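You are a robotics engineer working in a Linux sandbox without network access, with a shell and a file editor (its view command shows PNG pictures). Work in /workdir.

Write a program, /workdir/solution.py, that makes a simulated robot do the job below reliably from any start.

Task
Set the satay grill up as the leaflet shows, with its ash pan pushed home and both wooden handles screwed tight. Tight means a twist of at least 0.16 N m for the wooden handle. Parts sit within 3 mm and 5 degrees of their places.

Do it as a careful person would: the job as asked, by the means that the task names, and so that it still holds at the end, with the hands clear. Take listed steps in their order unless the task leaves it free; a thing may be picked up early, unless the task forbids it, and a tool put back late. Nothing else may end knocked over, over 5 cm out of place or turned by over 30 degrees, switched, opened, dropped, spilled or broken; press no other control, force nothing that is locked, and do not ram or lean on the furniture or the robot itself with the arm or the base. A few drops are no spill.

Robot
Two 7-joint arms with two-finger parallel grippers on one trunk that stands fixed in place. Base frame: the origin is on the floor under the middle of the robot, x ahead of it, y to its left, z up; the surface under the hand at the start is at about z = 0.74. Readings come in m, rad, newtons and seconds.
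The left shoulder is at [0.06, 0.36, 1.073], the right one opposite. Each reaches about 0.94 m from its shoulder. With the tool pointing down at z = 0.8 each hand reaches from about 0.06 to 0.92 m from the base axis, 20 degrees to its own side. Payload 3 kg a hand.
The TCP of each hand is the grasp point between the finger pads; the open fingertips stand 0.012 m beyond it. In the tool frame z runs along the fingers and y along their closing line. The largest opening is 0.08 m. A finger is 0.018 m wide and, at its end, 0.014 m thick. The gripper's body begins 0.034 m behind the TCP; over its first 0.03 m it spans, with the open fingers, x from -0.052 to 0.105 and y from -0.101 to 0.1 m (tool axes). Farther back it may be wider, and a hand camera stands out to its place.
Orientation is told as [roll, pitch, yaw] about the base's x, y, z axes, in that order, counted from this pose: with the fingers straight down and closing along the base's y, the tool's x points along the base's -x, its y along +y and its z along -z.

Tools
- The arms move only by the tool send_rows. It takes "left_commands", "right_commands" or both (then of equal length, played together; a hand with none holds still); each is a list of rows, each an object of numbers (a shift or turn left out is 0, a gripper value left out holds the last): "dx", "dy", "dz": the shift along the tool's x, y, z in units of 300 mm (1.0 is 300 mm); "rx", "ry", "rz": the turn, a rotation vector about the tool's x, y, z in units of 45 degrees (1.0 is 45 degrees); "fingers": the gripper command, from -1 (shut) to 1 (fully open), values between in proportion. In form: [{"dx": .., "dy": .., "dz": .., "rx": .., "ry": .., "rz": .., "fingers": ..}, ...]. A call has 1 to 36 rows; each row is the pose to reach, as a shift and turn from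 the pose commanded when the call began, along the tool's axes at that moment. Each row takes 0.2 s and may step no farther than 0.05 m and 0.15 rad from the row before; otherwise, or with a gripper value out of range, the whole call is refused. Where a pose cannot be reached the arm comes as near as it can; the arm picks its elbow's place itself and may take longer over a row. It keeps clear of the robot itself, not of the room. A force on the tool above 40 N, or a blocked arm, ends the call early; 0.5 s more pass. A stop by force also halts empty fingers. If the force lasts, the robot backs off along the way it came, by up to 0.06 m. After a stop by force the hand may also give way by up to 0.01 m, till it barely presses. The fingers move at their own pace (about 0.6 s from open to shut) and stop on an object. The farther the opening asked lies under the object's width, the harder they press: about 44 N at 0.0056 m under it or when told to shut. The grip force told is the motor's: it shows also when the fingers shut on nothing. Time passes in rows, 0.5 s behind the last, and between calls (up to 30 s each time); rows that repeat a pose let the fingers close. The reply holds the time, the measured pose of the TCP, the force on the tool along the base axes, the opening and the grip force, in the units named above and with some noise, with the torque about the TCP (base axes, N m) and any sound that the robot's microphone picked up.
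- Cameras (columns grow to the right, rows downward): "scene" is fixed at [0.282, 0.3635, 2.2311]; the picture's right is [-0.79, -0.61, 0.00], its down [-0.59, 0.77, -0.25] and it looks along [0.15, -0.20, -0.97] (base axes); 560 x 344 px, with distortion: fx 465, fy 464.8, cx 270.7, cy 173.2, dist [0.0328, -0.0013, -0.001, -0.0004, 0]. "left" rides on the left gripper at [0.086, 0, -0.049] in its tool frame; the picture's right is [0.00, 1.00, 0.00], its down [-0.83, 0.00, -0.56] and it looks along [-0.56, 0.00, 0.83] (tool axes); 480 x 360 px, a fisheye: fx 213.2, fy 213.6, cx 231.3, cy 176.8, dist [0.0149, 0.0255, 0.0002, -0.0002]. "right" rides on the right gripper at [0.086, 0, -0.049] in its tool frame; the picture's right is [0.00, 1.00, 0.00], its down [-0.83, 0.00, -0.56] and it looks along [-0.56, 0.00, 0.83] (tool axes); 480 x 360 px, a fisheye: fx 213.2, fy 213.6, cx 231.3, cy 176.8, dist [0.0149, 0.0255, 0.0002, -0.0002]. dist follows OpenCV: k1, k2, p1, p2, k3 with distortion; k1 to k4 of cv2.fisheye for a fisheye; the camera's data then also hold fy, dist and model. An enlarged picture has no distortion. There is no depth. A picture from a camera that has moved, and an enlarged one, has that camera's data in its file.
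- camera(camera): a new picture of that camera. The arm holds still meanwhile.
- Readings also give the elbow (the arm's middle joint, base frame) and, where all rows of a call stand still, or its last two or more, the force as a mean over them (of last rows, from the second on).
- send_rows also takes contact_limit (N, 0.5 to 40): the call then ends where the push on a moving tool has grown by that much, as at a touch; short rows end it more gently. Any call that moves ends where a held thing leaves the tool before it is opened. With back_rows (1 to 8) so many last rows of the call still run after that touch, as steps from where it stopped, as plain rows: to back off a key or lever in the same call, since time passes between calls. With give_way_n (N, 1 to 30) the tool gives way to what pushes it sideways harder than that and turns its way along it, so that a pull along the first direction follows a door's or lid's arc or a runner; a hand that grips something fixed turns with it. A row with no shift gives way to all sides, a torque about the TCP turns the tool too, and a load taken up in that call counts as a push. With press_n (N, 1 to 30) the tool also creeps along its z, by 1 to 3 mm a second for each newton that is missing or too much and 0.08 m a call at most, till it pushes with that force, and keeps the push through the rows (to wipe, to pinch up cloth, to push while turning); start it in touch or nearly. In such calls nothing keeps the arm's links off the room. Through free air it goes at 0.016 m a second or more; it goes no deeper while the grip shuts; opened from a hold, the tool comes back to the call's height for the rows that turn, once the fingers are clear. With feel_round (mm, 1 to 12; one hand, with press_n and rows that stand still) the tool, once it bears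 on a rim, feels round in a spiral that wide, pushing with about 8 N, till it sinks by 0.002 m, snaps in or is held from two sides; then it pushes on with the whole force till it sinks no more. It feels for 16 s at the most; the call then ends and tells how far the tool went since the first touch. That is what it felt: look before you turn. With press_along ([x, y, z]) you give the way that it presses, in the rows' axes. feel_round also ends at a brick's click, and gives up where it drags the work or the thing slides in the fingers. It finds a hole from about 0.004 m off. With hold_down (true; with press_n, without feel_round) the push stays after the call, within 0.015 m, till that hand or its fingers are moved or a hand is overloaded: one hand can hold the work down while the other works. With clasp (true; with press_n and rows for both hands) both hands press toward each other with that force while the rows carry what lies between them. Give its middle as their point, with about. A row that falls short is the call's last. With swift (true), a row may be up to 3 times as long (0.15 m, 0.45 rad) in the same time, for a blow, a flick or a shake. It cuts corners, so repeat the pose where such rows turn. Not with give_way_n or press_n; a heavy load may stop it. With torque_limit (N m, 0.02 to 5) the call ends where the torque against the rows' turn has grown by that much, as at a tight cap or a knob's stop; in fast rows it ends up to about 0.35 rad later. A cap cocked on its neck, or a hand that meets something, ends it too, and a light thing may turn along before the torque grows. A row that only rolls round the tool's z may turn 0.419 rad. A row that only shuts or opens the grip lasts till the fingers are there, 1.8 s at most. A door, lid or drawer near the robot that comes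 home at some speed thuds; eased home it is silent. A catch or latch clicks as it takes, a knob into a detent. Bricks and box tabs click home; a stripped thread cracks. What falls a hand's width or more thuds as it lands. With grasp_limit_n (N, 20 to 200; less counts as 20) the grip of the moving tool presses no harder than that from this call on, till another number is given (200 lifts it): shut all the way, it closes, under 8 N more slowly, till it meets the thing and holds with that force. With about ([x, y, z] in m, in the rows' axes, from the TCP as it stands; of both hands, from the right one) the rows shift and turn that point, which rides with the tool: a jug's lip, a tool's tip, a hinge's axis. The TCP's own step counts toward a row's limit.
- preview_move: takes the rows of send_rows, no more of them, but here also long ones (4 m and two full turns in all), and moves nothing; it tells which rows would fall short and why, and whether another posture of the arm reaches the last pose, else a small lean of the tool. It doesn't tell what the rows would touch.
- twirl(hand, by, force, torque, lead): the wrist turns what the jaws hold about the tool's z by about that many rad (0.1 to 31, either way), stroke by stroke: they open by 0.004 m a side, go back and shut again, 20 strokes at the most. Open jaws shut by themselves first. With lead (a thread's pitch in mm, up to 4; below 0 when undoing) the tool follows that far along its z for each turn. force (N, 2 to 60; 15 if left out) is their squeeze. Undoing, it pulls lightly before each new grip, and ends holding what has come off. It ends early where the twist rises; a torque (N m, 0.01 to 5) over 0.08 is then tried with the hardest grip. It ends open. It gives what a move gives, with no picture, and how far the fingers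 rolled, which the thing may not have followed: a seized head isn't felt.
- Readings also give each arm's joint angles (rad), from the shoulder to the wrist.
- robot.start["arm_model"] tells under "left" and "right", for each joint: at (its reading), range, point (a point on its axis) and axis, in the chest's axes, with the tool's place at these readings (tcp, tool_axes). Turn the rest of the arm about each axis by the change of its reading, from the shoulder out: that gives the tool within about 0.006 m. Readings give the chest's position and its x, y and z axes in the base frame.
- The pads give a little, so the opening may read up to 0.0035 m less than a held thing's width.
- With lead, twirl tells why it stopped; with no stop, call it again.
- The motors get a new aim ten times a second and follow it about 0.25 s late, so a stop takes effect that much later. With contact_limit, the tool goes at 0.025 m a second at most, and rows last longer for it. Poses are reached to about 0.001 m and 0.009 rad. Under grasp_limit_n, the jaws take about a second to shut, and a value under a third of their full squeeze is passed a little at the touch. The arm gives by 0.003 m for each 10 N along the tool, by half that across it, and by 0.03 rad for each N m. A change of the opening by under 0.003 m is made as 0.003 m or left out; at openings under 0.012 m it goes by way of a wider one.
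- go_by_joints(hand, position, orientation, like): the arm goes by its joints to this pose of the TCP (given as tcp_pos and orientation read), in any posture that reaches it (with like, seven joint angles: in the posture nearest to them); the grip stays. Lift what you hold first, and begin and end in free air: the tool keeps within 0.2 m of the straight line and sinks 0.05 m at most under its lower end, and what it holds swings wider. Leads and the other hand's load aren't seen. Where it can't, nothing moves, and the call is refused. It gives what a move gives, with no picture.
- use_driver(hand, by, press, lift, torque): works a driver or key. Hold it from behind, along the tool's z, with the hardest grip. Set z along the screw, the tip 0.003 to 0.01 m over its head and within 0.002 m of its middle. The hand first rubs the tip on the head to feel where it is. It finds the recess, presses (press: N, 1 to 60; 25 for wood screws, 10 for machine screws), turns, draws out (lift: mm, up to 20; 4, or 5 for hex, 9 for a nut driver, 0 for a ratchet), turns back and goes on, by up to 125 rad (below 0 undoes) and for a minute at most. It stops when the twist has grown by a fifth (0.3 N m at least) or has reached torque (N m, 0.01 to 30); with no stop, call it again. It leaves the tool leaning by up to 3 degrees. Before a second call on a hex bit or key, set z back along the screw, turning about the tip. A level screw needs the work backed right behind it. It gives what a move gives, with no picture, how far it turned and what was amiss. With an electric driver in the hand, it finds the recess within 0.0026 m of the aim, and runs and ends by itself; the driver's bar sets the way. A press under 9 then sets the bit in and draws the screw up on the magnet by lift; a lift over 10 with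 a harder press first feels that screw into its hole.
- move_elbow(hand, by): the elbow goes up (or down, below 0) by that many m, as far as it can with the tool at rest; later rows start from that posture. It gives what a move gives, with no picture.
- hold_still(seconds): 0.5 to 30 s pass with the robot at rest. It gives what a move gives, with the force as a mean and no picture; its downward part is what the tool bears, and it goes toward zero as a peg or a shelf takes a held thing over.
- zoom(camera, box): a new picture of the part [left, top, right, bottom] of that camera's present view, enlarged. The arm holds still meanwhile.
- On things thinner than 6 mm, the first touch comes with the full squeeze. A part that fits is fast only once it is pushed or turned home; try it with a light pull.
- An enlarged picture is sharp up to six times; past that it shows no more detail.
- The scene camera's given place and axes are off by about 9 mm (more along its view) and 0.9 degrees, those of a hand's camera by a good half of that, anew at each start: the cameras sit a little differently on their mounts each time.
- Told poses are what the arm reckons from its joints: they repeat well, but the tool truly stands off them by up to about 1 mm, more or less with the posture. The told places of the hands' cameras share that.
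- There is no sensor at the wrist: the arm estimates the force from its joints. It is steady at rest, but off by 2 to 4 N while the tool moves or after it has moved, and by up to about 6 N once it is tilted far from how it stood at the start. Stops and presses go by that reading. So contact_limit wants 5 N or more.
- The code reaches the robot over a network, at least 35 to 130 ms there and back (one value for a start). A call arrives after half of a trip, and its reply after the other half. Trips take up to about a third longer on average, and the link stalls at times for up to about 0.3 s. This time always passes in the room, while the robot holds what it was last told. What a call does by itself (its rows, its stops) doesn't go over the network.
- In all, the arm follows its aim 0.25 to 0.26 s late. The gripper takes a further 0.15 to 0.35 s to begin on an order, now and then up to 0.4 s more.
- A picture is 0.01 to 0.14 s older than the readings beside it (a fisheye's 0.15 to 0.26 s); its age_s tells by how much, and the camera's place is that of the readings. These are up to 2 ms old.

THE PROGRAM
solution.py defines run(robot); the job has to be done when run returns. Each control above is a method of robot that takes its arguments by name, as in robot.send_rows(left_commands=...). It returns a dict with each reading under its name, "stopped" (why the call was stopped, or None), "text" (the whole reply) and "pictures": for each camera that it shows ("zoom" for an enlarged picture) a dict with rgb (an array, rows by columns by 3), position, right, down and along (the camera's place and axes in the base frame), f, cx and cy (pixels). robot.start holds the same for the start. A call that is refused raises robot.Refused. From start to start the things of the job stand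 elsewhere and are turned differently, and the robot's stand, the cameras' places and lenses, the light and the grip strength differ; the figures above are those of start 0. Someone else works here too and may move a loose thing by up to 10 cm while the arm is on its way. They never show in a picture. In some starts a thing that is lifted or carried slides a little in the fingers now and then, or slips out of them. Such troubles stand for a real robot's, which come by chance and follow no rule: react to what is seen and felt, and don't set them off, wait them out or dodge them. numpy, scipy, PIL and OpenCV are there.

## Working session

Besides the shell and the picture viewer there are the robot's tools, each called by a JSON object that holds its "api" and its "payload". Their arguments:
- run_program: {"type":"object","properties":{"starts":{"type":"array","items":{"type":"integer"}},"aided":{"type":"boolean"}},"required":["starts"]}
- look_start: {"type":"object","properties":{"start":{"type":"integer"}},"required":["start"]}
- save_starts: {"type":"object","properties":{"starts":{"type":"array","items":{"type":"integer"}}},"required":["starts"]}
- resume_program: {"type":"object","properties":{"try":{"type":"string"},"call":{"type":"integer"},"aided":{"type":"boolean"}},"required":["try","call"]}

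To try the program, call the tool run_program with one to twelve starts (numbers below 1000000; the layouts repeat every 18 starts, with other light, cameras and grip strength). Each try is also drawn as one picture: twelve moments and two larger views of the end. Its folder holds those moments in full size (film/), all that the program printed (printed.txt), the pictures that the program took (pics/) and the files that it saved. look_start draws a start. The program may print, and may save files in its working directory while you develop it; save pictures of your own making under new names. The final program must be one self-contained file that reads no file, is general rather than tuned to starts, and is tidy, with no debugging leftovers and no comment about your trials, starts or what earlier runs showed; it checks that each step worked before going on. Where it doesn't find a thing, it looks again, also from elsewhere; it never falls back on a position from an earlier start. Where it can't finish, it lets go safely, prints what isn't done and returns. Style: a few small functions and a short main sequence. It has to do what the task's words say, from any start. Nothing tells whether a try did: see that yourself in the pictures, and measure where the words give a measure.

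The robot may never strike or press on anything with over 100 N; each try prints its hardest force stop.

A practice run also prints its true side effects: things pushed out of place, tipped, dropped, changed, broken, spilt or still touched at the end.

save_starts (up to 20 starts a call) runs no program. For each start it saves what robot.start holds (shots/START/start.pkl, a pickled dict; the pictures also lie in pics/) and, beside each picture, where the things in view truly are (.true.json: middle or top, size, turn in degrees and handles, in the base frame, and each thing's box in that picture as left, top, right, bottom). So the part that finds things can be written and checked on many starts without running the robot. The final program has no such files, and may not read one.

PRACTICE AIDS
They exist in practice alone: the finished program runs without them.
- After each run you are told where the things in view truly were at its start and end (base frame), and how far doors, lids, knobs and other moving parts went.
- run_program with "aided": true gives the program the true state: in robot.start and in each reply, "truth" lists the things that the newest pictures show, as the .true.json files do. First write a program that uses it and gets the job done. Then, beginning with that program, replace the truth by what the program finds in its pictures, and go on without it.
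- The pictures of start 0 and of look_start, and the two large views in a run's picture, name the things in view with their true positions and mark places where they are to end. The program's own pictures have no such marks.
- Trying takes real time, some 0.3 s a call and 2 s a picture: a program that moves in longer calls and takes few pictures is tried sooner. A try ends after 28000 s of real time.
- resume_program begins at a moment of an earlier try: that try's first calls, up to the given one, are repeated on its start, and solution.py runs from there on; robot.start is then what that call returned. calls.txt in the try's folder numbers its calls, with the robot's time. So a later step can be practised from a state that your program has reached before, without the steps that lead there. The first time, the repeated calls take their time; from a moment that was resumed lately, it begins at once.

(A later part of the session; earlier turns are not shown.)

```bash
cd /workdir; ls; ls src dev runs; wc -l src/*; cat mk.sh; cat lg.sh
```

```text
__pycache__
body.py
dev
lg.sh
lib0.py
lib1.py
mk.sh
pics
runs
shots
solution.py
src
start0
truthlib.py
dev:
body_survey.py
cal.pkl
cal2.pkl
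cal3.pkl
dims.py
dims2.py
dims3.py
dims4.py
he.npy
he2.npy
lay.py
load.py
log.py
m1.py
m2.py
refine.py
show0.py
t_col.py
t_ik.py
tri.py
world0.pkl
world1.pkl
world10.pkl
world11.pkl
world12.pkl
world13.pkl
world14.pkl
world15.pkl
world16.pkl
world17.pkl
world2.pkl
world3.pkl
world4.pkl
world5.pkl
world6.pkl
world7.pkl
world8.pkl
world9.pkl

runs:
002_start0
003_start0
004_start0
005_start0
006_start8
007_start8
008_start6
009_start6
010_start6
011_start6
012_start0
012_start1
012_start2
012_start3
012_start4
012_start5
012_start6
012_start7
012_start8
013_start27
013_start28
013_start29
013_start30
013_start31
013_start32
013_start33
013_start34
013_start35
014_start12
014_start14
015_start0
015_start12
015_start14
015_start9
016_start13
016_start14
017_start14

src:
a_geometry.py
b_shapes.py
c_vision.py
d_finding.py
e_arms.py
f_planning.py
g_steps.py
h_main.py
  168 src/a_geometry.py
  130 src/b_shapes.py
  147 src/c_vision.py
  167 src/d_finding.py
  175 src/e_arms.py
  325 src/f_planning.py
  309 src/g_steps.py
   18 src/h_main.py
 1439 total
#!/bin/bash
# mk.sh [try call] : development build;  mk.sh final : clean build
cd /workdir
if [ "$1" = final ]; then cat src/[a-h]_*.py > solution.py; exit; fi
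cat src/[a-h]_*.py > solution.py
if [ -n "$1" ]; then echo "RESUME = ('$1', $2)" >> solution.py; else echo "RESUME = None" >> solution.py; fi
cat dev/log.py >> solution.py
[ -f dev/extra.py ] && cat dev/extra.py >> solution.py
python -m py_compile solution.py
#!/bin/bash
# lg.sh run [from-pattern] : compact log
f=/workdir/runs/$1/log.txt
if [ -n "$2" ]; then sed -n "/$2/,\$p" $f; else cat $f; fi | grep -v '^  ' | sed -e 's/the force on the tool changed by as much as was asked[^[]*/TOUCH /; s/-0\.0\b/0/g; s/\b0\.0\b/0/g; s/    / /; s/wooden //; s/, /,/g' | cut -c1-${3:-210}
```

```bash
cd /workdir; cat src/a_*.py src/b_*.py
```

```text
"""Sets the satay grill up as its leaflet shows.

Every part is known by its shape. The hand cameras find the parts and fit these shapes to
the edges in their pictures; a planner then picks a hand and a grasp that are in reach and
clear of everything else. Poses are 4x4 matrices in the base frame; lengths are in metres,
except in the shape tables, which are in millimetres.
"""
from contextlib import suppress
from dataclasses import dataclass
from functools import cache
from itertools import product

import cv2
import numpy as np
from numpy.linalg import inv, norm
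from scipy.ndimage import gaussian_filter1d
from scipy.sparse.csgraph import dijkstra
from scipy.spatial import ConvexHull
from scipy.spatial.distance import cdist
from scipy.spatial.transform import Rotation

PI = np.pi
MM = 0.001
DEG = PI / 180
MM_AND_DEG = np.repeat([MM, DEG], 3)


class Trouble(Exception):
    """A step did not go as planned."""


# ---------------------------------------------------------------- poses and shapes

def shift(x=0.0, y=0.0, z=0.0):
    pose = np.eye(4)
    pose[:3, 3] = x, y, z
    return pose


def turn(x=0.0, y=0.0, z=0.0):
    pose = np.eye(4)
    pose[:3, :3] = Rotation.from_rotvec([x, y, z]).as_matrix()
    return pose


def flat(x, y, z, yaw):
    return shift(x, y, z) @ turn(z=yaw)


def nudge(twist):
    return shift(*twist[:3]) @ turn(*twist[3:])


def twist_of(pose):
    return np.r_[pose[:3, 3], Rotation.from_matrix(pose[:3, :3]).as_rotvec()]


def yaw_of(pose):
    return np.arctan2(pose[1, 0], pose[0, 0])


def apply(pose, points):
    return points @ pose[..., :3, :3].swapaxes(-1, -2) + pose[..., None, :3, 3]


def dot(a, b):
    return (a * b).sum(-1, keepdims=True)


def unit(vectors):
    return vectors / (norm(vectors, axis=-1, keepdims=True) + 1e-9)


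def gap(a, b):
    """The distance and the angle between two poses."""
    twist = twist_of(inv(a) @ b)
    return norm(twist[:3]), norm(twist[3:])


def between(a, b, count):
    """Poses at even steps on the straight way from a to b, with b as the last."""
    twist = twist_of(inv(a) @ b)
    return [a @ nudge(twist * i / count) for i in range(1, count + 1)]


def box(xs, ys, zs):
    return np.array(list(product(xs, ys, zs)), float)


def prism(xs, outline):
    return np.array([(x, y, z) for x in xs for y, z in outline], float)


def lathe(*profile, sides=range(32)):
    angles = np.array(sides) * PI / 16
    return np.array([(r * np.cos(a), r * np.sin(a), z) for r, z in profile for a in angles])


def tube(*section):
    return [lathe(*section, sides=(i, i + 1)) for i in range(32)]


def mirrored(*solids, signs=(-1, 1, 1)):
    return [*solids, *(solid * signs for solid in solids)]


class Shape:
    """Convex solids, with sample points along their edges and all over their faces."""

    def __init__(self, solids, step=4):
        self.solids = [solid * MM for solid in solids]
        hulls = [ConvexHull(solid) for solid in self.solids]
        planes = [np.unique(hull.equations.round(7), axis=0) for hull in hulls]
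        self.planes = np.vstack(planes)
        self.firsts = np.cumsum([0] + [len(p) for p in planes[:-1]])
        edges = np.array([edge for hull in hulls for edge in self.edges(hull, step * MM)])
        points, _, one, two = edges.transpose(1, 0, 2)
        bare = np.ones(len(edges), bool)
        for a, b in ((one, two), (two, one)):
            inward = a * (a * b).sum(1, keepdims=True) - b
            inward /= norm(inward, axis=1, keepdims=True)
            bare &= self.distance(points + 0.2 * MM * (inward + a / 2)) > 0
        self.points, self.tangents, self.one, self.two = edges[bare].transpose(1, 0, 2)
        skin = np.vstack([self.points] + [self.skin(hull) for hull in hulls])
        self.cloud = skin[np.unique((skin / (6 * MM)).round(), axis=0, return_index=True)[1]]
        self.middle = (skin.min(0) + skin.max(0)) / 2
        self.radius = norm(skin - self.middle, axis=1).max()

    @staticmethod
    def edges(hull, step):
        normals = hull.equations[:, :3]
        for i, j in ((i, j) for i, others in enumerate(hull.neighbors) for j in others if i < j):
            if normals[i] @ normals[j] < 0.9999:
                a, b = hull.points[np.intersect1d(hull.simplices[i], hull.simplices[j])]
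                count = max(1, round(norm(b - a) / step))
                for t in (np.arange(count) + 0.5) / count:
                    yield a + t * (b - a), (b - a) / norm(b - a), normals[i], normals[j]

    @staticmethod
    def skin(hull):
        points = [hull.points]
        for corners in hull.points[hull.simplices]:
            count = int(norm(corners - corners[[1, 2, 0]], axis=1).max() / (6 * MM)) + 1
            i, j = np.triu_indices(count + 1)
            points.append(np.c_[i, j - i, count - j] @ corners / count)
        return np.vstack(points)

    def distance(self, points):
        """How far at least each point lies outside the shape (below 0: inside)."""
        heights = points @ self.planes[:, :3].T + self.planes[:, 3]
        return np.maximum.reduceat(heights, self.firsts, axis=1).min(1)

    def hides(self, points, eye, margin=0.0):
        """Whether the shape, grown by the margin, lies between each point and the eye."""
        here = points @ self.planes[:, :3].T + self.planes[:, 3] - margin
        rate = (eye - points) @ self.planes[:, :3].T + 1e-12
        enter = np.maximum.reduceat(np.where(rate < 0, -here / rate, 0), self.firsts, axis=1)
        leave = np.minimum.reduceat(np.where(rate > 0, -here / rate, 2), self.firsts, axis=1)
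        return ((enter.clip(0) < leave) & (leave < 1)).any(1)

    def outline(self, eye):
        """The indices of the edge points that show from the eye."""
        one, two = (((eye - self.points) * n).sum(1) > 0 for n in (self.one, self.two))
        sharp = (self.one * self.two).sum(1) < 0.8
        shown = np.flatnonzero((one != two) | (one & sharp))
        lifted = self.points + 0.1 * MM * (self.one + self.two)
        return shown[~self.hides(lifted[shown], eye)]



# ---------------------------------------------------------------- the parts and the hand

DOWN = turn(y=PI)


def place(x, y, z, yaw=0):
    return flat(x * MM, y * MM, z * MM, yaw * DEG)


class Grasp:
    """The tool's pose in a thing's frame, in mm and degrees: fingers down and closing along y,
    then turned by the yaw and tilted so that the hand's camera rises. The thing is that wide
    between the fingers. With a lean they come askew, and the thing rights itself in their grip."""

    def __init__(self, x, y, z, width, yaw=0, tilt=0, lean=0, cost=0.0, play=9):
        self.pose = place(x, y, z, yaw) @ DOWN @ turn(y=tilt * DEG)
        self.taking = self.pose @ turn(x=lean * DEG)
        self.width, self.opening, self.cost = width, max(round(width) + play, 14), cost


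@dataclass(eq=False)
class Kind:
    """A kind of thing. Lengths are in mm and angles in degrees."""
    name: str
    shape: Shape
    colour: str                 # the stuff that it shows from all sides
    height: float               # ... at this height over the table
    rests: tuple = (shift(),)   # how it may rest on the table
    spin: int = 360             # after how much of a turn about its own z it is the same; 30 or less: round
    grasps: tuple = ()
    seats: tuple = ()           # its places in the grill's frame
    entry: tuple = (0, 0, 25)   # from where it goes straight into its place

    @property
    def spins(self):
        return np.array([turn(z=angle * DEG) for angle in range(0, 360, self.spin)])

    def period_on(self, rest):
        """After how much of a turn on the table it looks the same, resting like that."""
        if abs(rest[2, 2]) < 0.9:
            return 360
        return self.spin if self.spin > 30 else 1


def tooth(a, b):
    return prism((137, 140), [(a, 105), (a, 113), (a + 3, 117), (b - 3, 117), (b, 113), (b, 105)])


# x runs along the grill, y from the ash pan's slot to the clips of the wind shield.
GRILL = Kind("grill", Shape([
    box((-140, 140), (-52, 52), (30.3, 33.5)),
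    box((-137, 137), (49, 52), (33.5, 105)),
    box((-92, 92), (-52, -49), (56.3, 105)),
    *mirrored(
        box((92, 137), (-52, -49), (33.5, 105)),
        box((137, 140), (-52, 52), (33.5, 105)),
        tooth(-52, -36), tooth(-24, 24), tooth(36, 52),
        box((92, 95), (-49, 49), (33.5, 60.7)),
        box((129.5, 137), (-49, 49), (57, 60.7)),
        box((140, 212), (-14, 14), (76.5, 80)),
        lathe((4, 80), (4, 92.8), (3, 94), sides=range(0, 32, 2)) + (197, 0, 0),
        box((118, 136), (37, 50.7), (0, 30.3)),
        box((118, 136), (-50.7, -37), (0, 30.3)),
        prism((108, 130), [(57.7, 64), (60.4, 64), (60.4, 106), (57.7, 96)])),
    box((118, 140), (-60, -52), (54.2, 57.4)),
    lathe((31.1, 54.2), (31.1, 57.4)) + (138, -88, 0),
    *(wall + (138, -88, 0) for wall in tube((27, 57.4), (28.3, 72), (31.1, 72), (31.1, 57.4)))]),
    "metal", 75)
RING = place(138, -88, 57.4)
HANDLE = Kind(
    "wooden handle", Shape([lathe((12, 0), (12, 18)), lathe((12, 18), (16, 24), (16, 46), (12.7, 52))], 2),
    "wood", 16, rests=(place(-26.5, 0, 16) @ turn(y=PI / 2), shift()), spin=30,
    grasps=[Grasp(0, 0, 38, 32)] + [Grasp(3 * side, 0, 35, 32, 0, side * tilt, cost=tilt / 200)
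                                    for side in (-1, 1) for tilt in (60, 75, 90, 105, 120)],
    seats=[place(x, 0, 80) for x in (197, -197)], entry=(0, 0, 24))
PAN = Kind(
    "ash pan", Shape([box((-97.8, 97.8), (-2.5, 0), (0, 24.5)), box((-14, 14), (-28.2, -2.5), (2.5, 22)),
                      box((-88.2, 88.2), (0, 93.5), (0, 2.5)), *mirrored(box((85.7, 88.2), (2.5, 91), (2.5, 17))),
                      *(box((-88.2, 88.2), (y, y + 2.5), (2.5, 17)) for y in (0, 91))]),
    "metal", 14, grasps=[Grasp(0, -19, 19, 28, 90, -28), Grasp(0, -19, 19, 28, -90, 28)],
    seats=[place(0, -52, 33.5)], entry=(0, -106, 3))
GRATE = Kind(
    "fire grate", Shape([box((-134, 134), (-46.5, 46.5), (0, 3)), box((-4, 4), (-23.2, 23.2), (3, 33.2)),
                         *mirrored(*(box((25, 117), (y - 1.5, y + 1.5), (3, 11.3)) for y in (18, -18)))]),
    "dark", 4, spin=180, grasps=[Grasp(0, 0, 23, 8, 90), Grasp(0, 0, 25, 8, 90, 15, cost=1)],
    seats=[place(0, 0, 60.7)], entry=(0, 0, 65))
LOG = Kind(
    "charcoal log", Shape([prism((-50, 50), [(-9.8, 0), (9.8, 0), (19.6, 17), (9.8, 34), (-9.8, 34), (-19.6, 17)])], 3),
    "dark", 17, spin=180,
    grasps=[Grasp(x, 0, 24.5, 39, 0, tilt, cost=(abs(x) + abs(tilt)) / 30, play=6)
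            for x in (-20, 0, 20) for tilt in (-15, 0, 15)],
    seats=[place(x, 0, 64) for x in (71, -71)], entry=(0, 0, 52))
BAR = Kind(
    "skewer bar", Shape([box((-144.5, 144.5), (-4.8, 4.8), (4, 13.6)), *mirrored(box((144.5, 153), (-8.8, 8.8), (0, 17.6)))]),
    "metal", 11, spin=180,
    grasps=[Grasp(x, 0, 19.5 + abs(tilt) / 8, 10, 0, tilt, lean, (x / 45) ** 2 + (abs(tilt) + 2 * abs(lean)) / 12)
            for x in (-50, -25, 0, 25, 50) for tilt in (-20, 0, 20) for lean in (-10, 0, 10)],
    seats=[place(0, y, 101.2) for y in (30, -30)], entry=(0, 0, 24))
SHIELD = Kind(
    "wind shield", Shape([box((-125, 125), (-1.8, 1.8), (0, 80))]), "metal", 60, rests=(), spin=180,
    grasps=[Grasp(x, 0, 70, 3.6, 0, tilt, cost=(x / 40) ** 2 + abs(tilt) / 40)
            for x in (-50, -25, 0, 25, 50) for tilt in (-20, 0, 20)],
    seats=[place(0, 55, 64)], entry=(0, 0, 50))
POT = Kind(
    "basting pot", Shape([lathe((26, 0), (26, 43)), *tube((23.5, 43), (23.5, 48), (26, 48), (26, 43))]), "blue", 32, spin=15,
    grasps=[Grasp(0, 0, 35, 52, 0, tilt, cost=abs(tilt) / 40) for tilt in (-20, 0, 20)], seats=[RING])
LID = Kind(
    "pot lid", Shape([lathe((19, 0), (21, 7)), lathe((26.3, 7), (26.3, 10)), lathe((7.9, 10), (7.9, 28), (6, 30))], 3),
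    "blue", 9, spin=15, grasps=[Grasp(0, 0, 25 + abs(tilt) / 8, 16, 0, tilt, cost=abs(tilt) / 20) for tilt in (-20, 0, 20)],
    seats=[RING @ place(0, 0, 41)], entry=(0, 0, 18))
BLOCK = Kind("slotted block", Shape(mirrored(box((-80, 80), (3.5, 22), (0, 25)), signs=(1, -1, 1))), "wood", 20, spin=180)
LEAFLET_ORDER = [HANDLE, PAN, GRATE, LOG, BAR, SHIELD, POT, LID]
FINGERTIPS = Shape(mirrored(prism((40.5, 49.4), [(9.1, -5.6), (9.1, 9.3), (-9.1, 12.8), (-9.1, -5.6)])[:, [1, 0, 2]],
                            signs=(1, -1, 1)), 2)


@cache
def hand_shape(opening):
    """The hand in the tool's frame, for an opening in whole millimetres."""
    y = opening / 2
    finger = [box((-9.5, 9.5), (y, y + 15), (-7, 12)),
              np.vstack([box((-9.5, 9.5), (y + 8, y + 15), (-7,)), box((-11, 11), (y + 15, y + 26), (-23, -34))])]
    return Shape([
        *mirrored(*finger, signs=(1, -1, 1)),
        np.vstack([box((-20, 20), (-101, 101), (-34,)), box((-32, 32), (-104, 104), (-125,))]),
        box((-55, -28), (-18, 18), (-83, -44)),
        prism((-17, 17), [(25, -85), (25, -98), (92, -84), (110, -69), (95, -45)])[:, [1, 0, 2]],
        lathe((50, -100), (50, -300), sides=range(0, 32, 4))], 8)
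```

```bash
cd /workdir; cat src/c_*.py src/d_*.py
```

```text
# ---------------------------------------------------------------- pictures

CAMERA = shift(0.086, 0, -0.049) @ turn(y=-0.597) @ turn(z=PI / 2)
GAMMA = 2.2


class View:
    """A picture from an arm's camera, and the hand that may hide things in it."""

    def __init__(self, picture, arm):
        self.picture, self.arm, self.told = picture, arm, camera_pose(picture)
        self.tool = self.told @ inv(CAMERA)
        self.hand, self.correction = (arm.hand, self.tool), np.eye(4)
        self.image = cv2.GaussianBlur((picture["rgb"].astype(np.float32) + 25) ** GAMMA, (0, 0), 0.7)
        self.grain = np.median(steps_in(np.log(self.image))) + 0.01

    @property
    def pose(self):
        return self.correction @ self.told @ self.arm.mount_error

    def pixels(self, points):
        return project(self.picture, points)

    def inside(self, pixels):
        height, width = self.image.shape[:2]
        framed = ((pixels > 3) & (pixels < (width - 4, height - 4))).all(-1)
        return framed & (norm(pixels - (self.picture["cx"], self.picture["cy"]), axis=-1) < 1.12 * self.picture["f"])

    def sample(self, image, pixels):
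        pixels = pixels.astype(np.float32)
        return cv2.remap(image, pixels, None, cv2.INTER_LINEAR, borderMode=cv2.BORDER_REPLICATE)

    def hidden(self, points, blocks):
        """Whether each point (camera frame) lies behind one of the given shapes."""
        result = np.zeros(len(points), bool)
        for shape, pose in blocks:
            into = inv(pose) @ self.pose
            result |= shape.hides(apply(into, points), into[:3, 3], 1 * MM)
        return result

    def cover(self, mask, shape, pose, reach):
        """Clears the mask where the shape shows, grown by about that much."""
        points = apply(inv(self.pose) @ pose, shape.cloud)
        points = points[points[:, 2] > 0.025]
        for (u, v), depth in zip(self.pixels(points).round().astype(int), norm(points, axis=1)):
            cv2.circle(mask, (u, v), round(reach * self.picture["f"] / depth), 0, -1)


def camera_pose(picture):
    pose = shift(*picture["position"])
    axes = np.c_[picture["right"], picture["down"], picture["along"]]
    pose[:3, :3] = Rotation.from_matrix(axes).as_matrix()
    return pose


def project(picture, points):
    """The pixels of points that are given in the camera's frame, in a fisheye or an enlarged picture."""
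    angle = np.arctan2(norm(points[..., :2], axis=-1, keepdims=True), points[..., 2:])
    if "dist" in picture:
        radius = angle * (1 + sum(k * angle ** (2 * i + 2) for i, k in enumerate(picture["dist"])))
    else:
        radius = np.tan(angle.clip(max=1.5))
    return unit(points[..., :2]) * radius * (picture["f"], picture.get("fy", picture["f"])) + (picture["cx"], picture["cy"])


def steps_in(colours):
    return norm(colours[:, 2:] - colours[:, :-2], axis=2)


def edges_across(view, pixels, along, reach):
    """The edges on a line across each pixel: their ratings from 0 to 1 and their exact offsets."""
    line = pixels[:, None] + np.arange(-reach - 1, reach + 2)[:, None] * along[:, None, ::-1] * (1, -1)
    colours = sum(view.sample(view.image, line + k * along[:, None]) for k in (-2, 0, 2))
    step, contrast = steps_in(colours), steps_in(np.log(colours)) / view.grain
    left, right = np.roll(step, 1, 1), np.roll(step, -1, 1)
    peak = (step > left) & (step >= right)
    peak[:, [0, -1]] = False
    offsets = np.where(peak, (right - left) / (2 * (2 * step - left - right) + 1e-6), 0)
    return peak * contrast ** 2 / (contrast ** 2 + 14), offsets + np.arange(-reach, reach + 1)


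def measure(shape, view, placing, blocks, x, reach):
    """For each edge point that shows: the edges across it, and how many pixels it moves
    across per unit of each unknown."""
    pose = placing(x, view)
    shown = shape.outline(inv(pose)[:3, 3])
    shown = shown[view.inside(view.pixels(apply(pose, shape.points[shown])))]
    shown = shown[~view.hidden(apply(pose, shape.points[shown]), blocks)]
    if not len(shown):
        return np.zeros((0, 2 * reach + 1)), np.zeros((0, 2 * reach + 1)), np.zeros((0, len(x)))
    points = shape.points[shown]
    pixels = view.pixels(apply(pose, points))
    along = unit(view.pixels(apply(pose, points + 0.1 * MM * shape.tangents[shown])) - pixels)
    moves = [view.pixels(apply(placing(x + step, view), points)) - pixels for step in np.eye(len(x)) * 0.01]
    return *edges_across(view, pixels, along, reach), (moves * along[:, ::-1] * (1, -1)).sum(-1).T / 0.01


def search_edges(peaks, slopes):
    """A shrinking random search for the change of the unknowns that meets the most edges."""
    random, size, reach = np.random.default_rng(0), slopes.shape[1], peaks.shape[1] // 2
    mean, spread = np.zeros(size), np.eye(size)
    rows = np.arange(len(peaks))
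    for _ in range(10):
        width = np.sqrt(((slopes @ spread) * slopes).sum(1).mean())
        smooth = gaussian_filter1d(peaks, max(0.7, width / 6), axis=1, mode="constant")
        tries = np.vstack([mean, random.multivariate_normal(mean, spread, 500)])
        columns = np.clip((tries @ slopes.T).round().astype(int) + reach, 0, 2 * reach)
        best = tries[np.argsort(-smooth[rows, columns].mean(1))[:25]]
        mean, spread = best[:8].mean(0), 0.7 * np.cov(best.T) + 0.2 * spread
    return mean


def fit(sights, size):
    """Fits shapes to the edges in pictures. A sight is a shape, a view, placing(x, view) and what
    may hide the shape. The placing is the shape's pose in the camera's frame for unknowns x, each
    expected within about 1. Gives x and the share of the edges that were found."""
    x, share = np.zeros(size), 0.0
    for reach, width in [(60, None), (6, 2.0), (5, 1.2), (4, 0.8), (4, 0.8)]:
        peaks, offsets, slopes = map(np.vstack, zip(*(measure(*sight, x, reach) for sight in sights)))
        if len(peaks) < 12:
            return x, 0.0
        if width is None:
            few = slice(None, None, 1 + len(peaks) // 1200)
            x = search_edges(peaks[few], slopes[few])
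            continue
        change = np.zeros(size)
        for _ in range(6):
            weights = peaks * np.exp(-0.5 * ((offsets - (slopes @ change)[:, None]) / width) ** 2)
            normal = slopes.T @ (slopes * weights.sum(1)[:, None]) + 4 * np.eye(size)
            change = np.linalg.solve(normal, slopes.T @ (weights * offsets).sum(1) - 4 * x)
        x, share = x + change, (weights.max(1) > 0.25).mean()
    return x, share


def fit_pose(shape, pose, views, axes, spread, blocks=()):
    """Fits a pose that may be off by about the spread: mm along and degrees about the axes."""
    free = np.diag(spread * MM_AND_DEG)[np.array(spread) > 0]

    def moved(x):
        return axes @ nudge(x @ free) @ inv(axes) @ pose

    def placing(x, view):
        return inv(view.pose) @ moved(x)

    x, share = fit([(shape, view, placing, [view.hand, *blocks]) for view in views], len(free))
    return moved(x), share


# ---------------------------------------------------------------- finding things

TABLE = 0.74
CELL = 3 * MM
CORNER = np.array([0.15, -0.85])
CELLS = CORNER + CELL * np.indices((360, 620)).transpose(1, 2, 0)


@dataclass(eq=False)
class Thing:
    """A thing and its pose; seat is its place in the grill's frame once it is fitted."""
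    kind: Kind
    pose: np.ndarray
    seat: np.ndarray = None

    @property
    def body(self):
        return self.kind.shape, self.pose

    @property
    def middle(self):
        return apply(self.pose, self.kind.shape.middle)[0]


def on_table(pose):
    return flat(*pose[:2, 3], TABLE, yaw_of(pose))


def ramp(values, start, end):
    return np.clip((values - start) / (end - start), 0, 1)


def plane_at(height, cells=CELLS):
    return np.dstack([cells, np.full(cells.shape[:2], TABLE + height * MM)])


def colours_in(view):
    """How much each pixel looks like each stuff, judged against the table's own colour."""
    light = np.log(cv2.GaussianBlur(view.picture["rgb"].astype(np.float32), (0, 0), 0.8) + 8)
    tint = light - light[..., 1:2] * np.float32([1, 0, 1])
    if view.arm.table_tint is None:
        pixels = view.pixels(apply(inv(view.pose), plane_at(0)[110:240:3, 110:490:3]))
        view.arm.table_tint = np.median(view.sample(tint, pixels)[view.inside(pixels)], 0)
    red, bright, blue = (tint - view.arm.table_tint).transpose(2, 0, 1)
    colours = {"table": ramp(blue, 0.22, 0.1) * ramp(abs(red), 0.16, 0.08),
               "wood": ramp(red + blue / 4, 0.09, 0.17) * ramp(red, -0.02, 0.06),
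               "blue": ramp(blue - red, 0.75, 0.95) * ramp(blue, 0.45, 0.6)}
    colours["metal"] = 1 - sum(colours.values()).clip(max=1)
    colours["dark"] = colours["metal"] * ramp(bright, -0.6, -1.0)
    return colours


def footprint(shape, pose):
    """The cells that the shape covers, in a square with the pose's place in its middle."""
    half = int(norm(apply(pose, shape.cloud)[:, :2], axis=1).max() / CELL) + 6
    image = np.zeros((8 * half + 4, 8 * half + 4), np.float32)
    for solid in shape.solids:
        corners = (apply(pose, solid)[:, 1::-1] / CELL + half + 0.5) * 4
        cv2.fillConvexPoly(image, cv2.convexHull(corners.astype(np.int32)), 1)
    return cv2.resize(image, None, fx=0.25, fy=0.25, interpolation=cv2.INTER_AREA)


def disc(radius):
    return cv2.getStructuringElement(cv2.MORPH_ELLIPSE, (2 * radius + 1, 2 * radius + 1))


class Overview:
    """The table from above, put together from many views. What is known is struck out."""

    def __init__(self, views):
        self.views = views
        self.colours = [colours_in(view) for view in views]
        self.masks = [view.inside(np.indices(view.image.shape[1::-1]).T).astype(np.float32, order="C") for view in views]
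        for view, mask in zip(views, self.masks):
            view.cover(mask, *view.hand, 8 * MM)
        bare = cv2.erode((self.level(0, "table")[0] > 0.6).astype(np.uint8), disc(2))
        outline = max(cv2.findContours(bare, cv2.RETR_EXTERNAL, cv2.CHAIN_APPROX_SIMPLE)[0], key=len)
        self.top = cv2.fillConvexPoly(0 * bare, cv2.boxPoints(cv2.minAreaRect(outline)).astype(np.int32), 1)

    def strike(self, thing):
        for view, mask in zip(self.views, self.masks):
            view.cover(mask, *thing.body, 4 * MM)

    def level(self, height, *colours):
        """For each cell at that height: the share of the views that show each colour there."""
        points, sums = plane_at(height), 0
        for view, mask, shown in zip(self.views, self.masks, self.colours):
            near = apply(inv(view.pose), points).astype(np.float32)
            layers = np.dstack([mask * shown[colour] for colour in colours] + [mask])
            weight = ramp(norm(near, axis=-1, keepdims=True), 0.85, 0.35) ** 2
            sums = sums + weight * view.sample(layers, view.pixels(near))
        return ((sums[..., :-1] + 0.01) / (sums[..., -1:] + 0.02)).astype(np.float32).transpose(2, 0, 1)

    def guesses(self, kind, count):
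        """For each way to rest: where the footprint best matches the kind's colour, with table round it."""
        stuff, table = self.level(kind.height, kind.colour, "table")
        stuff, table = stuff ** 3 * self.top, np.maximum(1 - (1 - table) ** 3, 1 - self.top)
        for rest in kind.rests:
            poses = [turn(z=yaw * DEG) @ rest for yaw in range(0, kind.period_on(rest), 3)]
            scores = []
            for pose in poses:
                inner = footprint(kind.shape, pose)
                rim = cv2.dilate(inner, disc(4)) - cv2.dilate(inner, disc(1))
                scores.append(cv2.filter2D(stuff, -1, inner / inner.sum()) * cv2.filter2D(table, -1, rim / rim.sum()))
            best, which = np.max(scores, 0), np.argmax(scores, 0)
            for _ in range(count):
                i, j = np.unravel_index(best.argmax(), best.shape)
                yield shift(*CELLS[i, j], TABLE) @ poses[which[i, j]], best[i, j]
                cv2.circle(best, (j, i), 7, 0, -1)

    def find(self, kind, others):
        """The best match for a thing of that kind that rests on the table, if there is one."""
        found = []
        for pose, score in self.guesses(kind, 3):
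            for guess in (pose, reversed_end_for_end(kind, pose))[:1 + (kind.period_on(pose) == 360)]:
                fitted, share = fit_resting(kind, guess, self.views, others)
                found.append((share * score ** 0.5, share, fitted))
        rating, share, pose = max(found, key=lambda item: item[0])
        return Thing(kind, pose) if share > 0.45 and rating > 0.28 else None

    def heaps(self):
        """Heights (mm) to keep over the other things on the table. They may rise toward the back;
        the widest one, the leaflet, does so steeply."""
        table = self.level(0, "table")[0]
        doubtful, covered = (cv2.morphologyEx(self.top * (table < limit), cv2.MORPH_OPEN, disc(3)) for limit in (0.55, 0.25))
        labels = cv2.connectedComponents(doubtful)[1] * covered
        outlines = [cv2.convexHull(cv2.findNonZero(np.uint8(labels == label))) for label in np.unique(labels)[1:]]
        heights = np.zeros(table.shape)
        for rank, outline in enumerate(sorted(outlines, key=lambda outline: -np.ptp(outline[..., 0]))):
            inside = cv2.fillConvexPoly(0 * covered, outline, 1)
            depth = inside.cumsum(0) * CELL / MM
            heights = np.maximum(heights, inside * (25 + 0.4 * depth if rank else 12 + 2 * depth))
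        return heights.clip(max=280)


def reversed_end_for_end(kind, pose):
    pivot = shift(*apply(pose, kind.shape.cloud).mean(0))
    return pivot @ turn(z=PI) @ inv(pivot) @ pose


def fit_resting(kind, pose, views, others, slack=4):
    """Fits a thing that keeps its height and may be off by some millimetres."""
    spread = (slack, slack, 0, 0, 0, (kind.period_on(pose) > 1) * min(8, slack * MM / kind.shape.radius / DEG))
    axes = shift(*apply(pose, kind.shape.middle)[0])
    return fit_pose(kind.shape, pose, views, axes, spread, [other.body for other in others])


def calibrate(views, grill):
    """Fits the grill and the open fingertips together with how each camera sits on its hand."""
    arms = list(dict.fromkeys(view.arm for view in views))
    spreads = np.array([(4, 4, 1, 0, 0, 1.5)] + [(3.5, 3.5, 6, 0.35, 0.35, 0.35)] * len(arms)) * MM_AND_DEG

    def poses(x):
        return [nudge(twist) for twist in x.reshape(-1, 6) * spreads]

    def tool_placing(x, view):
        return inv(CAMERA @ poses(x)[1 + arms.index(view.arm)])

    def grill_placing(x, view):
        return tool_placing(x, view) @ inv(view.tool) @ grill @ poses(x)[0]

    x, share = fit([(GRILL.shape, view, grill_placing, [view.hand]) for view in views]
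                   + [(FINGERTIPS, view, tool_placing, []) for view in views], spreads.size)
    change, *errors = poses(x)
    return on_table(grill @ change), share, dict(zip(arms, errors))
```

```bash
cd /workdir; cat src/e_*.py; cat src/h_*.py; cat dev/log.py
```

```text
# ---------------------------------------------------------------- arms

SHOULDER = np.array([0.06, 0.36, 1.073])
UPPER_ARM, FOREARM, WRIST_OFFSET, WRIST_TO_TCP = 0.3266, 0.3928, 0.088, 0.207
HAND_BALLS = np.array([(0, -60, -70), (0, 60, -70), (60, 0, -70), (0, 0, -140), (0, 0, -200), (0, 0, -260)]) * MM
BALL_RADIUS = 0.058


def angle_about(axis, a, b):
    return np.arctan2(dot(np.cross(a, b), axis), dot(a, b))


class Posture:
    """About how an arm stands at each of many tool poses, with its elbow on top: its joints,
    balls that cover it, and its slack (under 0: out of reach; 1: at ease)."""

    def __init__(self, side, tools):
        shoulder, along, up = SHOULDER * (1, side, 1), tools[..., :3, 2], np.array([0, 0, 1])
        wrist = flange = tools[..., :3, 3] - WRIST_TO_TCP * along - shoulder
        for _ in range(5):
            span, ahead = norm(wrist, axis=-1, keepdims=True), unit(wrist * (1, 1, 0))
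            rise = np.arcsin(wrist[..., 2:] / span)
            at_shoulder, at_wrist = (np.arccos(np.clip((a * a + span * span - b * b) / (2 * a * span), -1, 1))
                                     for a, b in ((UPPER_ARM, FOREARM), (FOREARM, UPPER_ARM)))
            pitch, across = rise - at_wrist - 0.212, np.cross(up, ahead)
            forearm = np.cos(pitch) * ahead + np.sin(pitch) * up
            hinge = np.cross(forearm, along) + 0.8 * (across - dot(across, along) * along)
            out = np.cross(along, unit(hinge))
            wrist = flange - WRIST_OFFSET * out
        roll, bend = angle_about(forearm, across, hinge), angle_about(unit(hinge), forearm, along)
        twist = (side * angle_about(-along, out, -tools[..., :3, 0]) + 1.25 * PI) % (2 * PI) - PI
        self.joints = np.concatenate([
            -side * np.arctan2(ahead[..., 1:2], ahead[..., :1]), 1.315 - rise - at_shoulder, 0 * span,
            0.467 + at_shoulder + at_wrist, -side * roll, bend, twist - PI / 4], -1)
        self.slack = np.concatenate([
            (0.706 - span) / 0.03, (2.2 - abs(roll)) / 0.6, (bend + 0.45) / 0.3, (2.75 - abs(twist)) / 0.5,
            (norm(hinge, axis=-1, keepdims=True) - 0.3) / 0.3], -1).min(-1).clip(max=1)
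        elbow = UPPER_ARM * (np.cos(rise + at_shoulder) * ahead + np.sin(rise + at_shoulder) * up)
        links = np.stack([shoulder + elbow + t * (wrist - elbow) for t in np.linspace(0, 1, 7)], -2)
        self.span = span[..., 0]
        self.balls = np.concatenate([links, apply(tools, HAND_BALLS)], -2)


def apart(balls, others):
    """How far one arm stays from the other."""
    return norm(balls[..., None, :] - others[..., None, :, :], axis=-1).min((-1, -2)) - 2 * BALL_RADIUS


def straight(a, b, step=0.035, swing=0.11):
    distance, angle = gap(a, b)
    return between(a, b, int(max(distance / step, angle / swing)) + 1)


def sweep(a, b, long_way=False):
    """Poses on the straight way from a to b that turn about the vertical and lean evenly."""
    ends = []
    for pose in (a, b):
        w, x, y, z = Rotation.from_matrix((pose @ DOWN)[:3, :3]).as_quat(scalar_first=True)
        yaw = 2 * np.arctan2(z, w)
        ends.append(np.r_[pose[:3, 3], yaw, twist_of(turn(z=-yaw) @ pose @ DOWN)[3:5]])
    change = ends[1] - ends[0]
    change[3] = (change[3] + PI) % (2 * PI) - PI
    change[3] -= long_way * np.sign(change[3]) * 2 * PI
    count = int(max(norm(change[:3]) / 0.035, norm(change[3:]) / 0.11)) + 1
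    steps = (ends[0] + change * i / count for i in range(1, count + 1))
    return [flat(*step[:4]) @ turn(*step[4:]) @ DOWN for step in steps]


def row(move):
    twist = twist_of(move) / ([0.3] * 3 + [PI / 4] * 3)
    return dict(zip(("dx", "dy", "dz", "rx", "ry", "rz"), map(float, twist)))


class Link:
    """The robot's controls, with its newest readings."""

    def __init__(self, robot):
        self.robot, self.readings = robot, dict(robot.start)

    def call(self, control, **arguments):
        try:
            reply = getattr(self.robot, control)(**arguments)
        except self.robot.Refused as refusal:
            raise Trouble(f"the robot refused {control}: {refusal}") from None
        self.readings.update(reply)
        return reply

    def drive(self, paths, opening=None, **options):
        """Leads each arm through its poses. Tells why the move was stopped, if it was."""
        fingers = {} if opening is None else {"fingers": opening / 0.04 - 1}
        paths = {arm: [*path, path[-1]] for arm, path in paths.items()}
        for first in range(0, max(map(len, paths.values())), 36):
            commands = {f"{arm.name}_commands": [row(inv(arm.pose) @ pose) | fingers for pose in path[first:first + 36]]
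                        for arm, path in paths.items()}
            stopped = self.call("send_rows", **commands, **options)["stopped"]
            if stopped:
                return stopped
        return None


class Arm:
    """One arm with its gripper and its camera."""

    def __init__(self, link, name, side):
        self.link, self.name, self.side = link, name, side
        self.parked = flat(0.4, 0.05 + side * 0.5, 1.08, -side * 0.95) @ DOWN @ turn(y=-0.35)
        self.parked_balls = self.posture(self.parked).balls
        self.mount_error = np.eye(4)
        self.table_tint = None
        self.picture = None
        self.load = None        # the thing between the fingers
        self.held = None        # ... its pose in the tool's frame
        self.taken_at = None    # ... and where it was picked up

    def reading(self, key):
        return self.link.readings[f"{self.name}_{key}"]

    @property
    def pose(self):
        pose = shift(*self.reading("tcp_pos"))
        pose[:3, :3] = Rotation.from_euler("xyz", self.reading("orientation")).as_matrix()
        return pose @ DOWN

    @property
    def hand(self):
        return hand_shape(2 * round(self.reading("opening") / (2 * MM)))

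    @property
    def cloud(self):
        """Points on the hand and on its load, in the tool's frame."""
        load = [apply(self.held, self.load.kind.shape.cloud)] if self.load else []
        return np.vstack([self.hand.cloud, *load])

    @property
    def balls(self):
        return self.posture(self.pose).balls

    def posture(self, tools):
        return Posture(self.side, np.asarray(tools))

    def look(self):
        self.picture = self.link.call("camera", camera=self.name)["pictures"][self.name]
        return View(self.picture, self)

    def zoom(self, points):
        """An enlarged picture of the points."""
        pixels = project(self.picture, apply(inv(self.pose @ CAMERA), points))
        middle, half = (pixels.min(0) + pixels.max(0)) / 2, np.clip(np.ptp(pixels, axis=0).max() / 2, 40, 170)
        middle = middle.clip(half, np.array(self.picture["rgb"].shape[1::-1]) - half)
        frame = [round(edge) for edge in (*middle - half, *middle + half)]
        return View(self.link.call("zoom", camera=self.name, box=frame)["pictures"]["zoom"], self)

    def follow(self, path, opening=None, **options):
        stopped = self.link.drive({self: path}, opening, **options)
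        distance, angle = gap(self.pose, path[-1])
        if stopped or distance > 0.012 or angle > 0.06:
            raise Trouble(f"the {self.name} hand did not get where it was sent ({stopped})")

    def settle(self, target):
        """Goes straight to a near pose and takes out what is left of the error."""
        for _ in range(3):
            self.follow(straight(self.pose, target, 0.015))
            distance, angle = gap(self.pose, target)
            if distance < 0.6 * MM and angle < 0.35 * DEG:
                return

    def feel(self, target, limit=10):
        """Goes slowly toward a pose till it is there or touches; tells how far it fell short."""
        self.link.drive({self: straight(self.pose, target, 0.004)}, contact_limit=limit)
        return gap(self.pose, target)[0]

    def grip(self, opening):
        self.link.call("send_rows", **{f"{self.name}_commands": [{"fingers": opening / 0.04 - 1}]})
        return self.reading("opening")


def run(robot):
    link = Link(robot)
    world = World([Arm(link, "left", 1), Arm(link, "right", -1)])
    for attempt in range(4):
        try:
            survey(world)
            bring_grill_near(world)
            for kind in LEAFLET_ORDER:
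                if kind is BAR:
                    bring_grill_near(world)
                install(world, kind)
            park(world, *world.arms)
            return
        except Trouble as trouble:
            print(trouble)
            let_go(world)


# ======== development logging (not part of the final program)
import pickle, time, traceback, os
_log = open('log.txt', 'w'); _state = dict(calls=0, truth=[], t=0, world=None)
def log(*a):
    print('[%d %.0fs]' % (_state['calls'], _state['t']), *a, file=_log, flush=True)
def _r(v, n=1): return np.round(np.asarray(v, float), n).tolist()
def true_pose(t):
    n=t['name'].split()[-1]; P=flat(*t['centre'][:2],t['foot_top_z'][0],t['yaw']*DEG)
    if n=='grill': return n,GRILL,P@shift(y=0.0295)
    if n=='pan': return n,PAN,P@shift(y=-0.033)
    if n=='handle': return n,HANDLE,(flat(*t['centre'],t['yaw']*DEG)@turn(y=-PI/2) if t['tilt']>45 else flat(*t['centre'],0))@shift(z=-0.0265)
    if n=='block': return n,BLOCK,P@turn(z=PI/2)
    return n,dict(grate=GRATE,log=LOG,bar=BAR,shield=SHIELD,pot=POT,lid=LID).get(n),P
def _versus(shape, pose):
    c = apply(pose, shape.middle)[0]; best = None
    for t in _state['truth']:
        n, K, P = true_pose(t)
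        if K is not None and K.shape is shape:
            tc = apply(P, shape.middle)[0] if K is GRILL else np.array(t['centre'])
            if best is None or norm(c - tc) < norm(best[0]): best = (c - tc, t)
    return '' if best is None else 'err %s tilt %s/%.1f yaw %s/%.1f' % (_r(best[0] / MM), best[1]['tilt'], np.arccos(np.clip(pose[2, 2], -1, 1)) / DEG, best[1]['yaw'], yaw_of(pose) / DEG)
_call = Link.call
def call(self, control, **kw):
    _state['calls'] += 1
    r = _call(self, control, **kw)
    _state['t'] = r.get('t', _state['t'])
    if r.get('truth') and control in ('camera', 'zoom'): _state['truth'] = r['truth']
    extra = [l for l in r['text'].split('\n') if l and not l.startswith(('left_', 'right_', 't:', 'chest', 'truth', 'stopped')) and 'joints allow' not in l and control not in ('camera', 'zoom')]
    opts = {k: v for k, v in kw.items() if 'commands' not in k}
    if r.get('stopped') or extra:
        hands = [h for h in ('left', 'right') if h + '_commands' in kw or kw.get('hand') == h]
        log('  ', control, opts, (r.get('stopped') or '')[:90], ' / '.join(extra)[:400], [(_r(r[h + '_contact_force']), r[h + '_opening']) for h in hands])
    return r
Link.call = call
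_fit_pose = fit_pose
_names = {id(k.shape): k.name for k in LEAFLET_ORDER + [GRILL, BLOCK]}
def fit_pose(shape, pose, views, axes, spread, blocks=(), **kw):
    p, q = _fit_pose(shape, pose, views, axes, spread, blocks, **kw)
    if len(views) < 4:
        import sys
        f = sys._getframe(1); who = f.f_code.co_name if f.f_code.co_name != 'fit_resting' else f.f_back.f_code.co_name
        if who == '<genexpr>': who = 'refit_load' if spread[0] < 2 else 'wide'
        if who == 'fit_grill': who = 'own' if 'dist' in views[0].picture else 'side'
        log('   fit', who, _names[id(shape)], 'q %.2f' % q, 'chg', _r(twist_of(inv(axes) @ p @ inv(pose) @ axes) / MM_AND_DEG), _versus(shape, p))
        _state.setdefault('fits', []).append((_state['calls'], _names[id(shape)], pose, p, axes, spread, [v.pose for v in views], [v.tool for v in views], [(_names.get(id(b), None) or round(2000 * abs(b.solids[0][:, 1]).min()), P) for b, P in blocks]))
    return p, q
def dump(world):
    pickle.dump(dict(things=[(t.kind.name, t.pose, None if t.seat is None else [i for i, s in enumerate(t.kind.seats) if s is t.seat][0]) for t in world.things],
                     heaps=world.heaps.astype(np.uint16), top=world.top, arms=[(a.mount_error, a.table_tint) for a in world.arms]), open('state%03d.pkl' % _state['calls'], 'wb'))
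def restore(world, path):
    d = pickle.load(open(path, 'rb')); K = {k.name: k for k in LEAFLET_ORDER + [GRILL, BLOCK]}
    world.things = [Thing(K[n], p, None if s is None else K[n].seats[s]) for n, p, s in d['things']]; world.heaps = d['heaps'].astype(float); world.top = d['top']
    for a, (m, t) in zip(world.arms, d['arms']): a.mount_error, a.table_tint = m, t; a.picture = dict(__import__('json').load(open(os.path.dirname(path) + '/pics/000_%s.json' % a.name)), rgb=np.zeros((360, 480, 3)))
def _wrap(name):
    f = globals().get(name)
    if f is None: return
    def g(*a, **k):
        w = a[0] if isinstance(a[0], World) else None; t0 = time.process_time()
        if name == 'survey' and RESUME and not _state.get('resumed'):
            _state['resumed'] = True; restore(w, '/workdir/runs/%s/state%03d.pkl' % RESUME); _state['calls'] = RESUME[1]; return
        if name == 'pick':
            dump(w); m = a[1]; k_ = m.thing.kind
            log('PICK', k_.name, m.arm.name, 'grasp', [i for i, x in enumerate(k_.grasps) if x is m.grasp], 'from', _r(m.start[:3, 3], 3), 'to', _r(m.end[:3, 3], 3), 'seat' if m.seat is not None else 'spot')
        else: log(name.upper(), *[x.kind.name if isinstance(x, Thing) else x.name for x in a if isinstance(x, (Thing, Kind, Arm))])
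        try: r = f(*a, **k)
        except Trouble as e:
            log('TROUBLE in', name, e); raise
        if name == 'survey':
            log('  found', [(t.kind.name.split()[-1], 'S' * (t.seat is not None)) for t in w.things], [_r(twist_of(x.mount_error) / MM_AND_DEG) for x in w.arms], 'cpu %.0f' % (time.process_time() - t0)); dump(w)
        return r
    globals()[name] = g
for _n in ('survey', 'pick', 'put_aside', 'fit_in', 'carry_grill', 'let_go', 'screw_tight', 'push_home', 'feel_onto_stud'): _wrap(_n)
_run = run
def run(robot):
    import socket; log('START', time.strftime('%H:%M:%S'), socket.gethostname(), os.cpu_count(), os.getcwd())
    try: _run(robot)
    except Exception:
        log(traceback.format_exc()); print(traceback.format_exc()[-150:])
    pickle.dump(_state.get('fits'), open('fits.pkl', 'wb')); log('END', time.strftime('%H:%M:%S'), 'cpu %.0f' % time.process_time())
```

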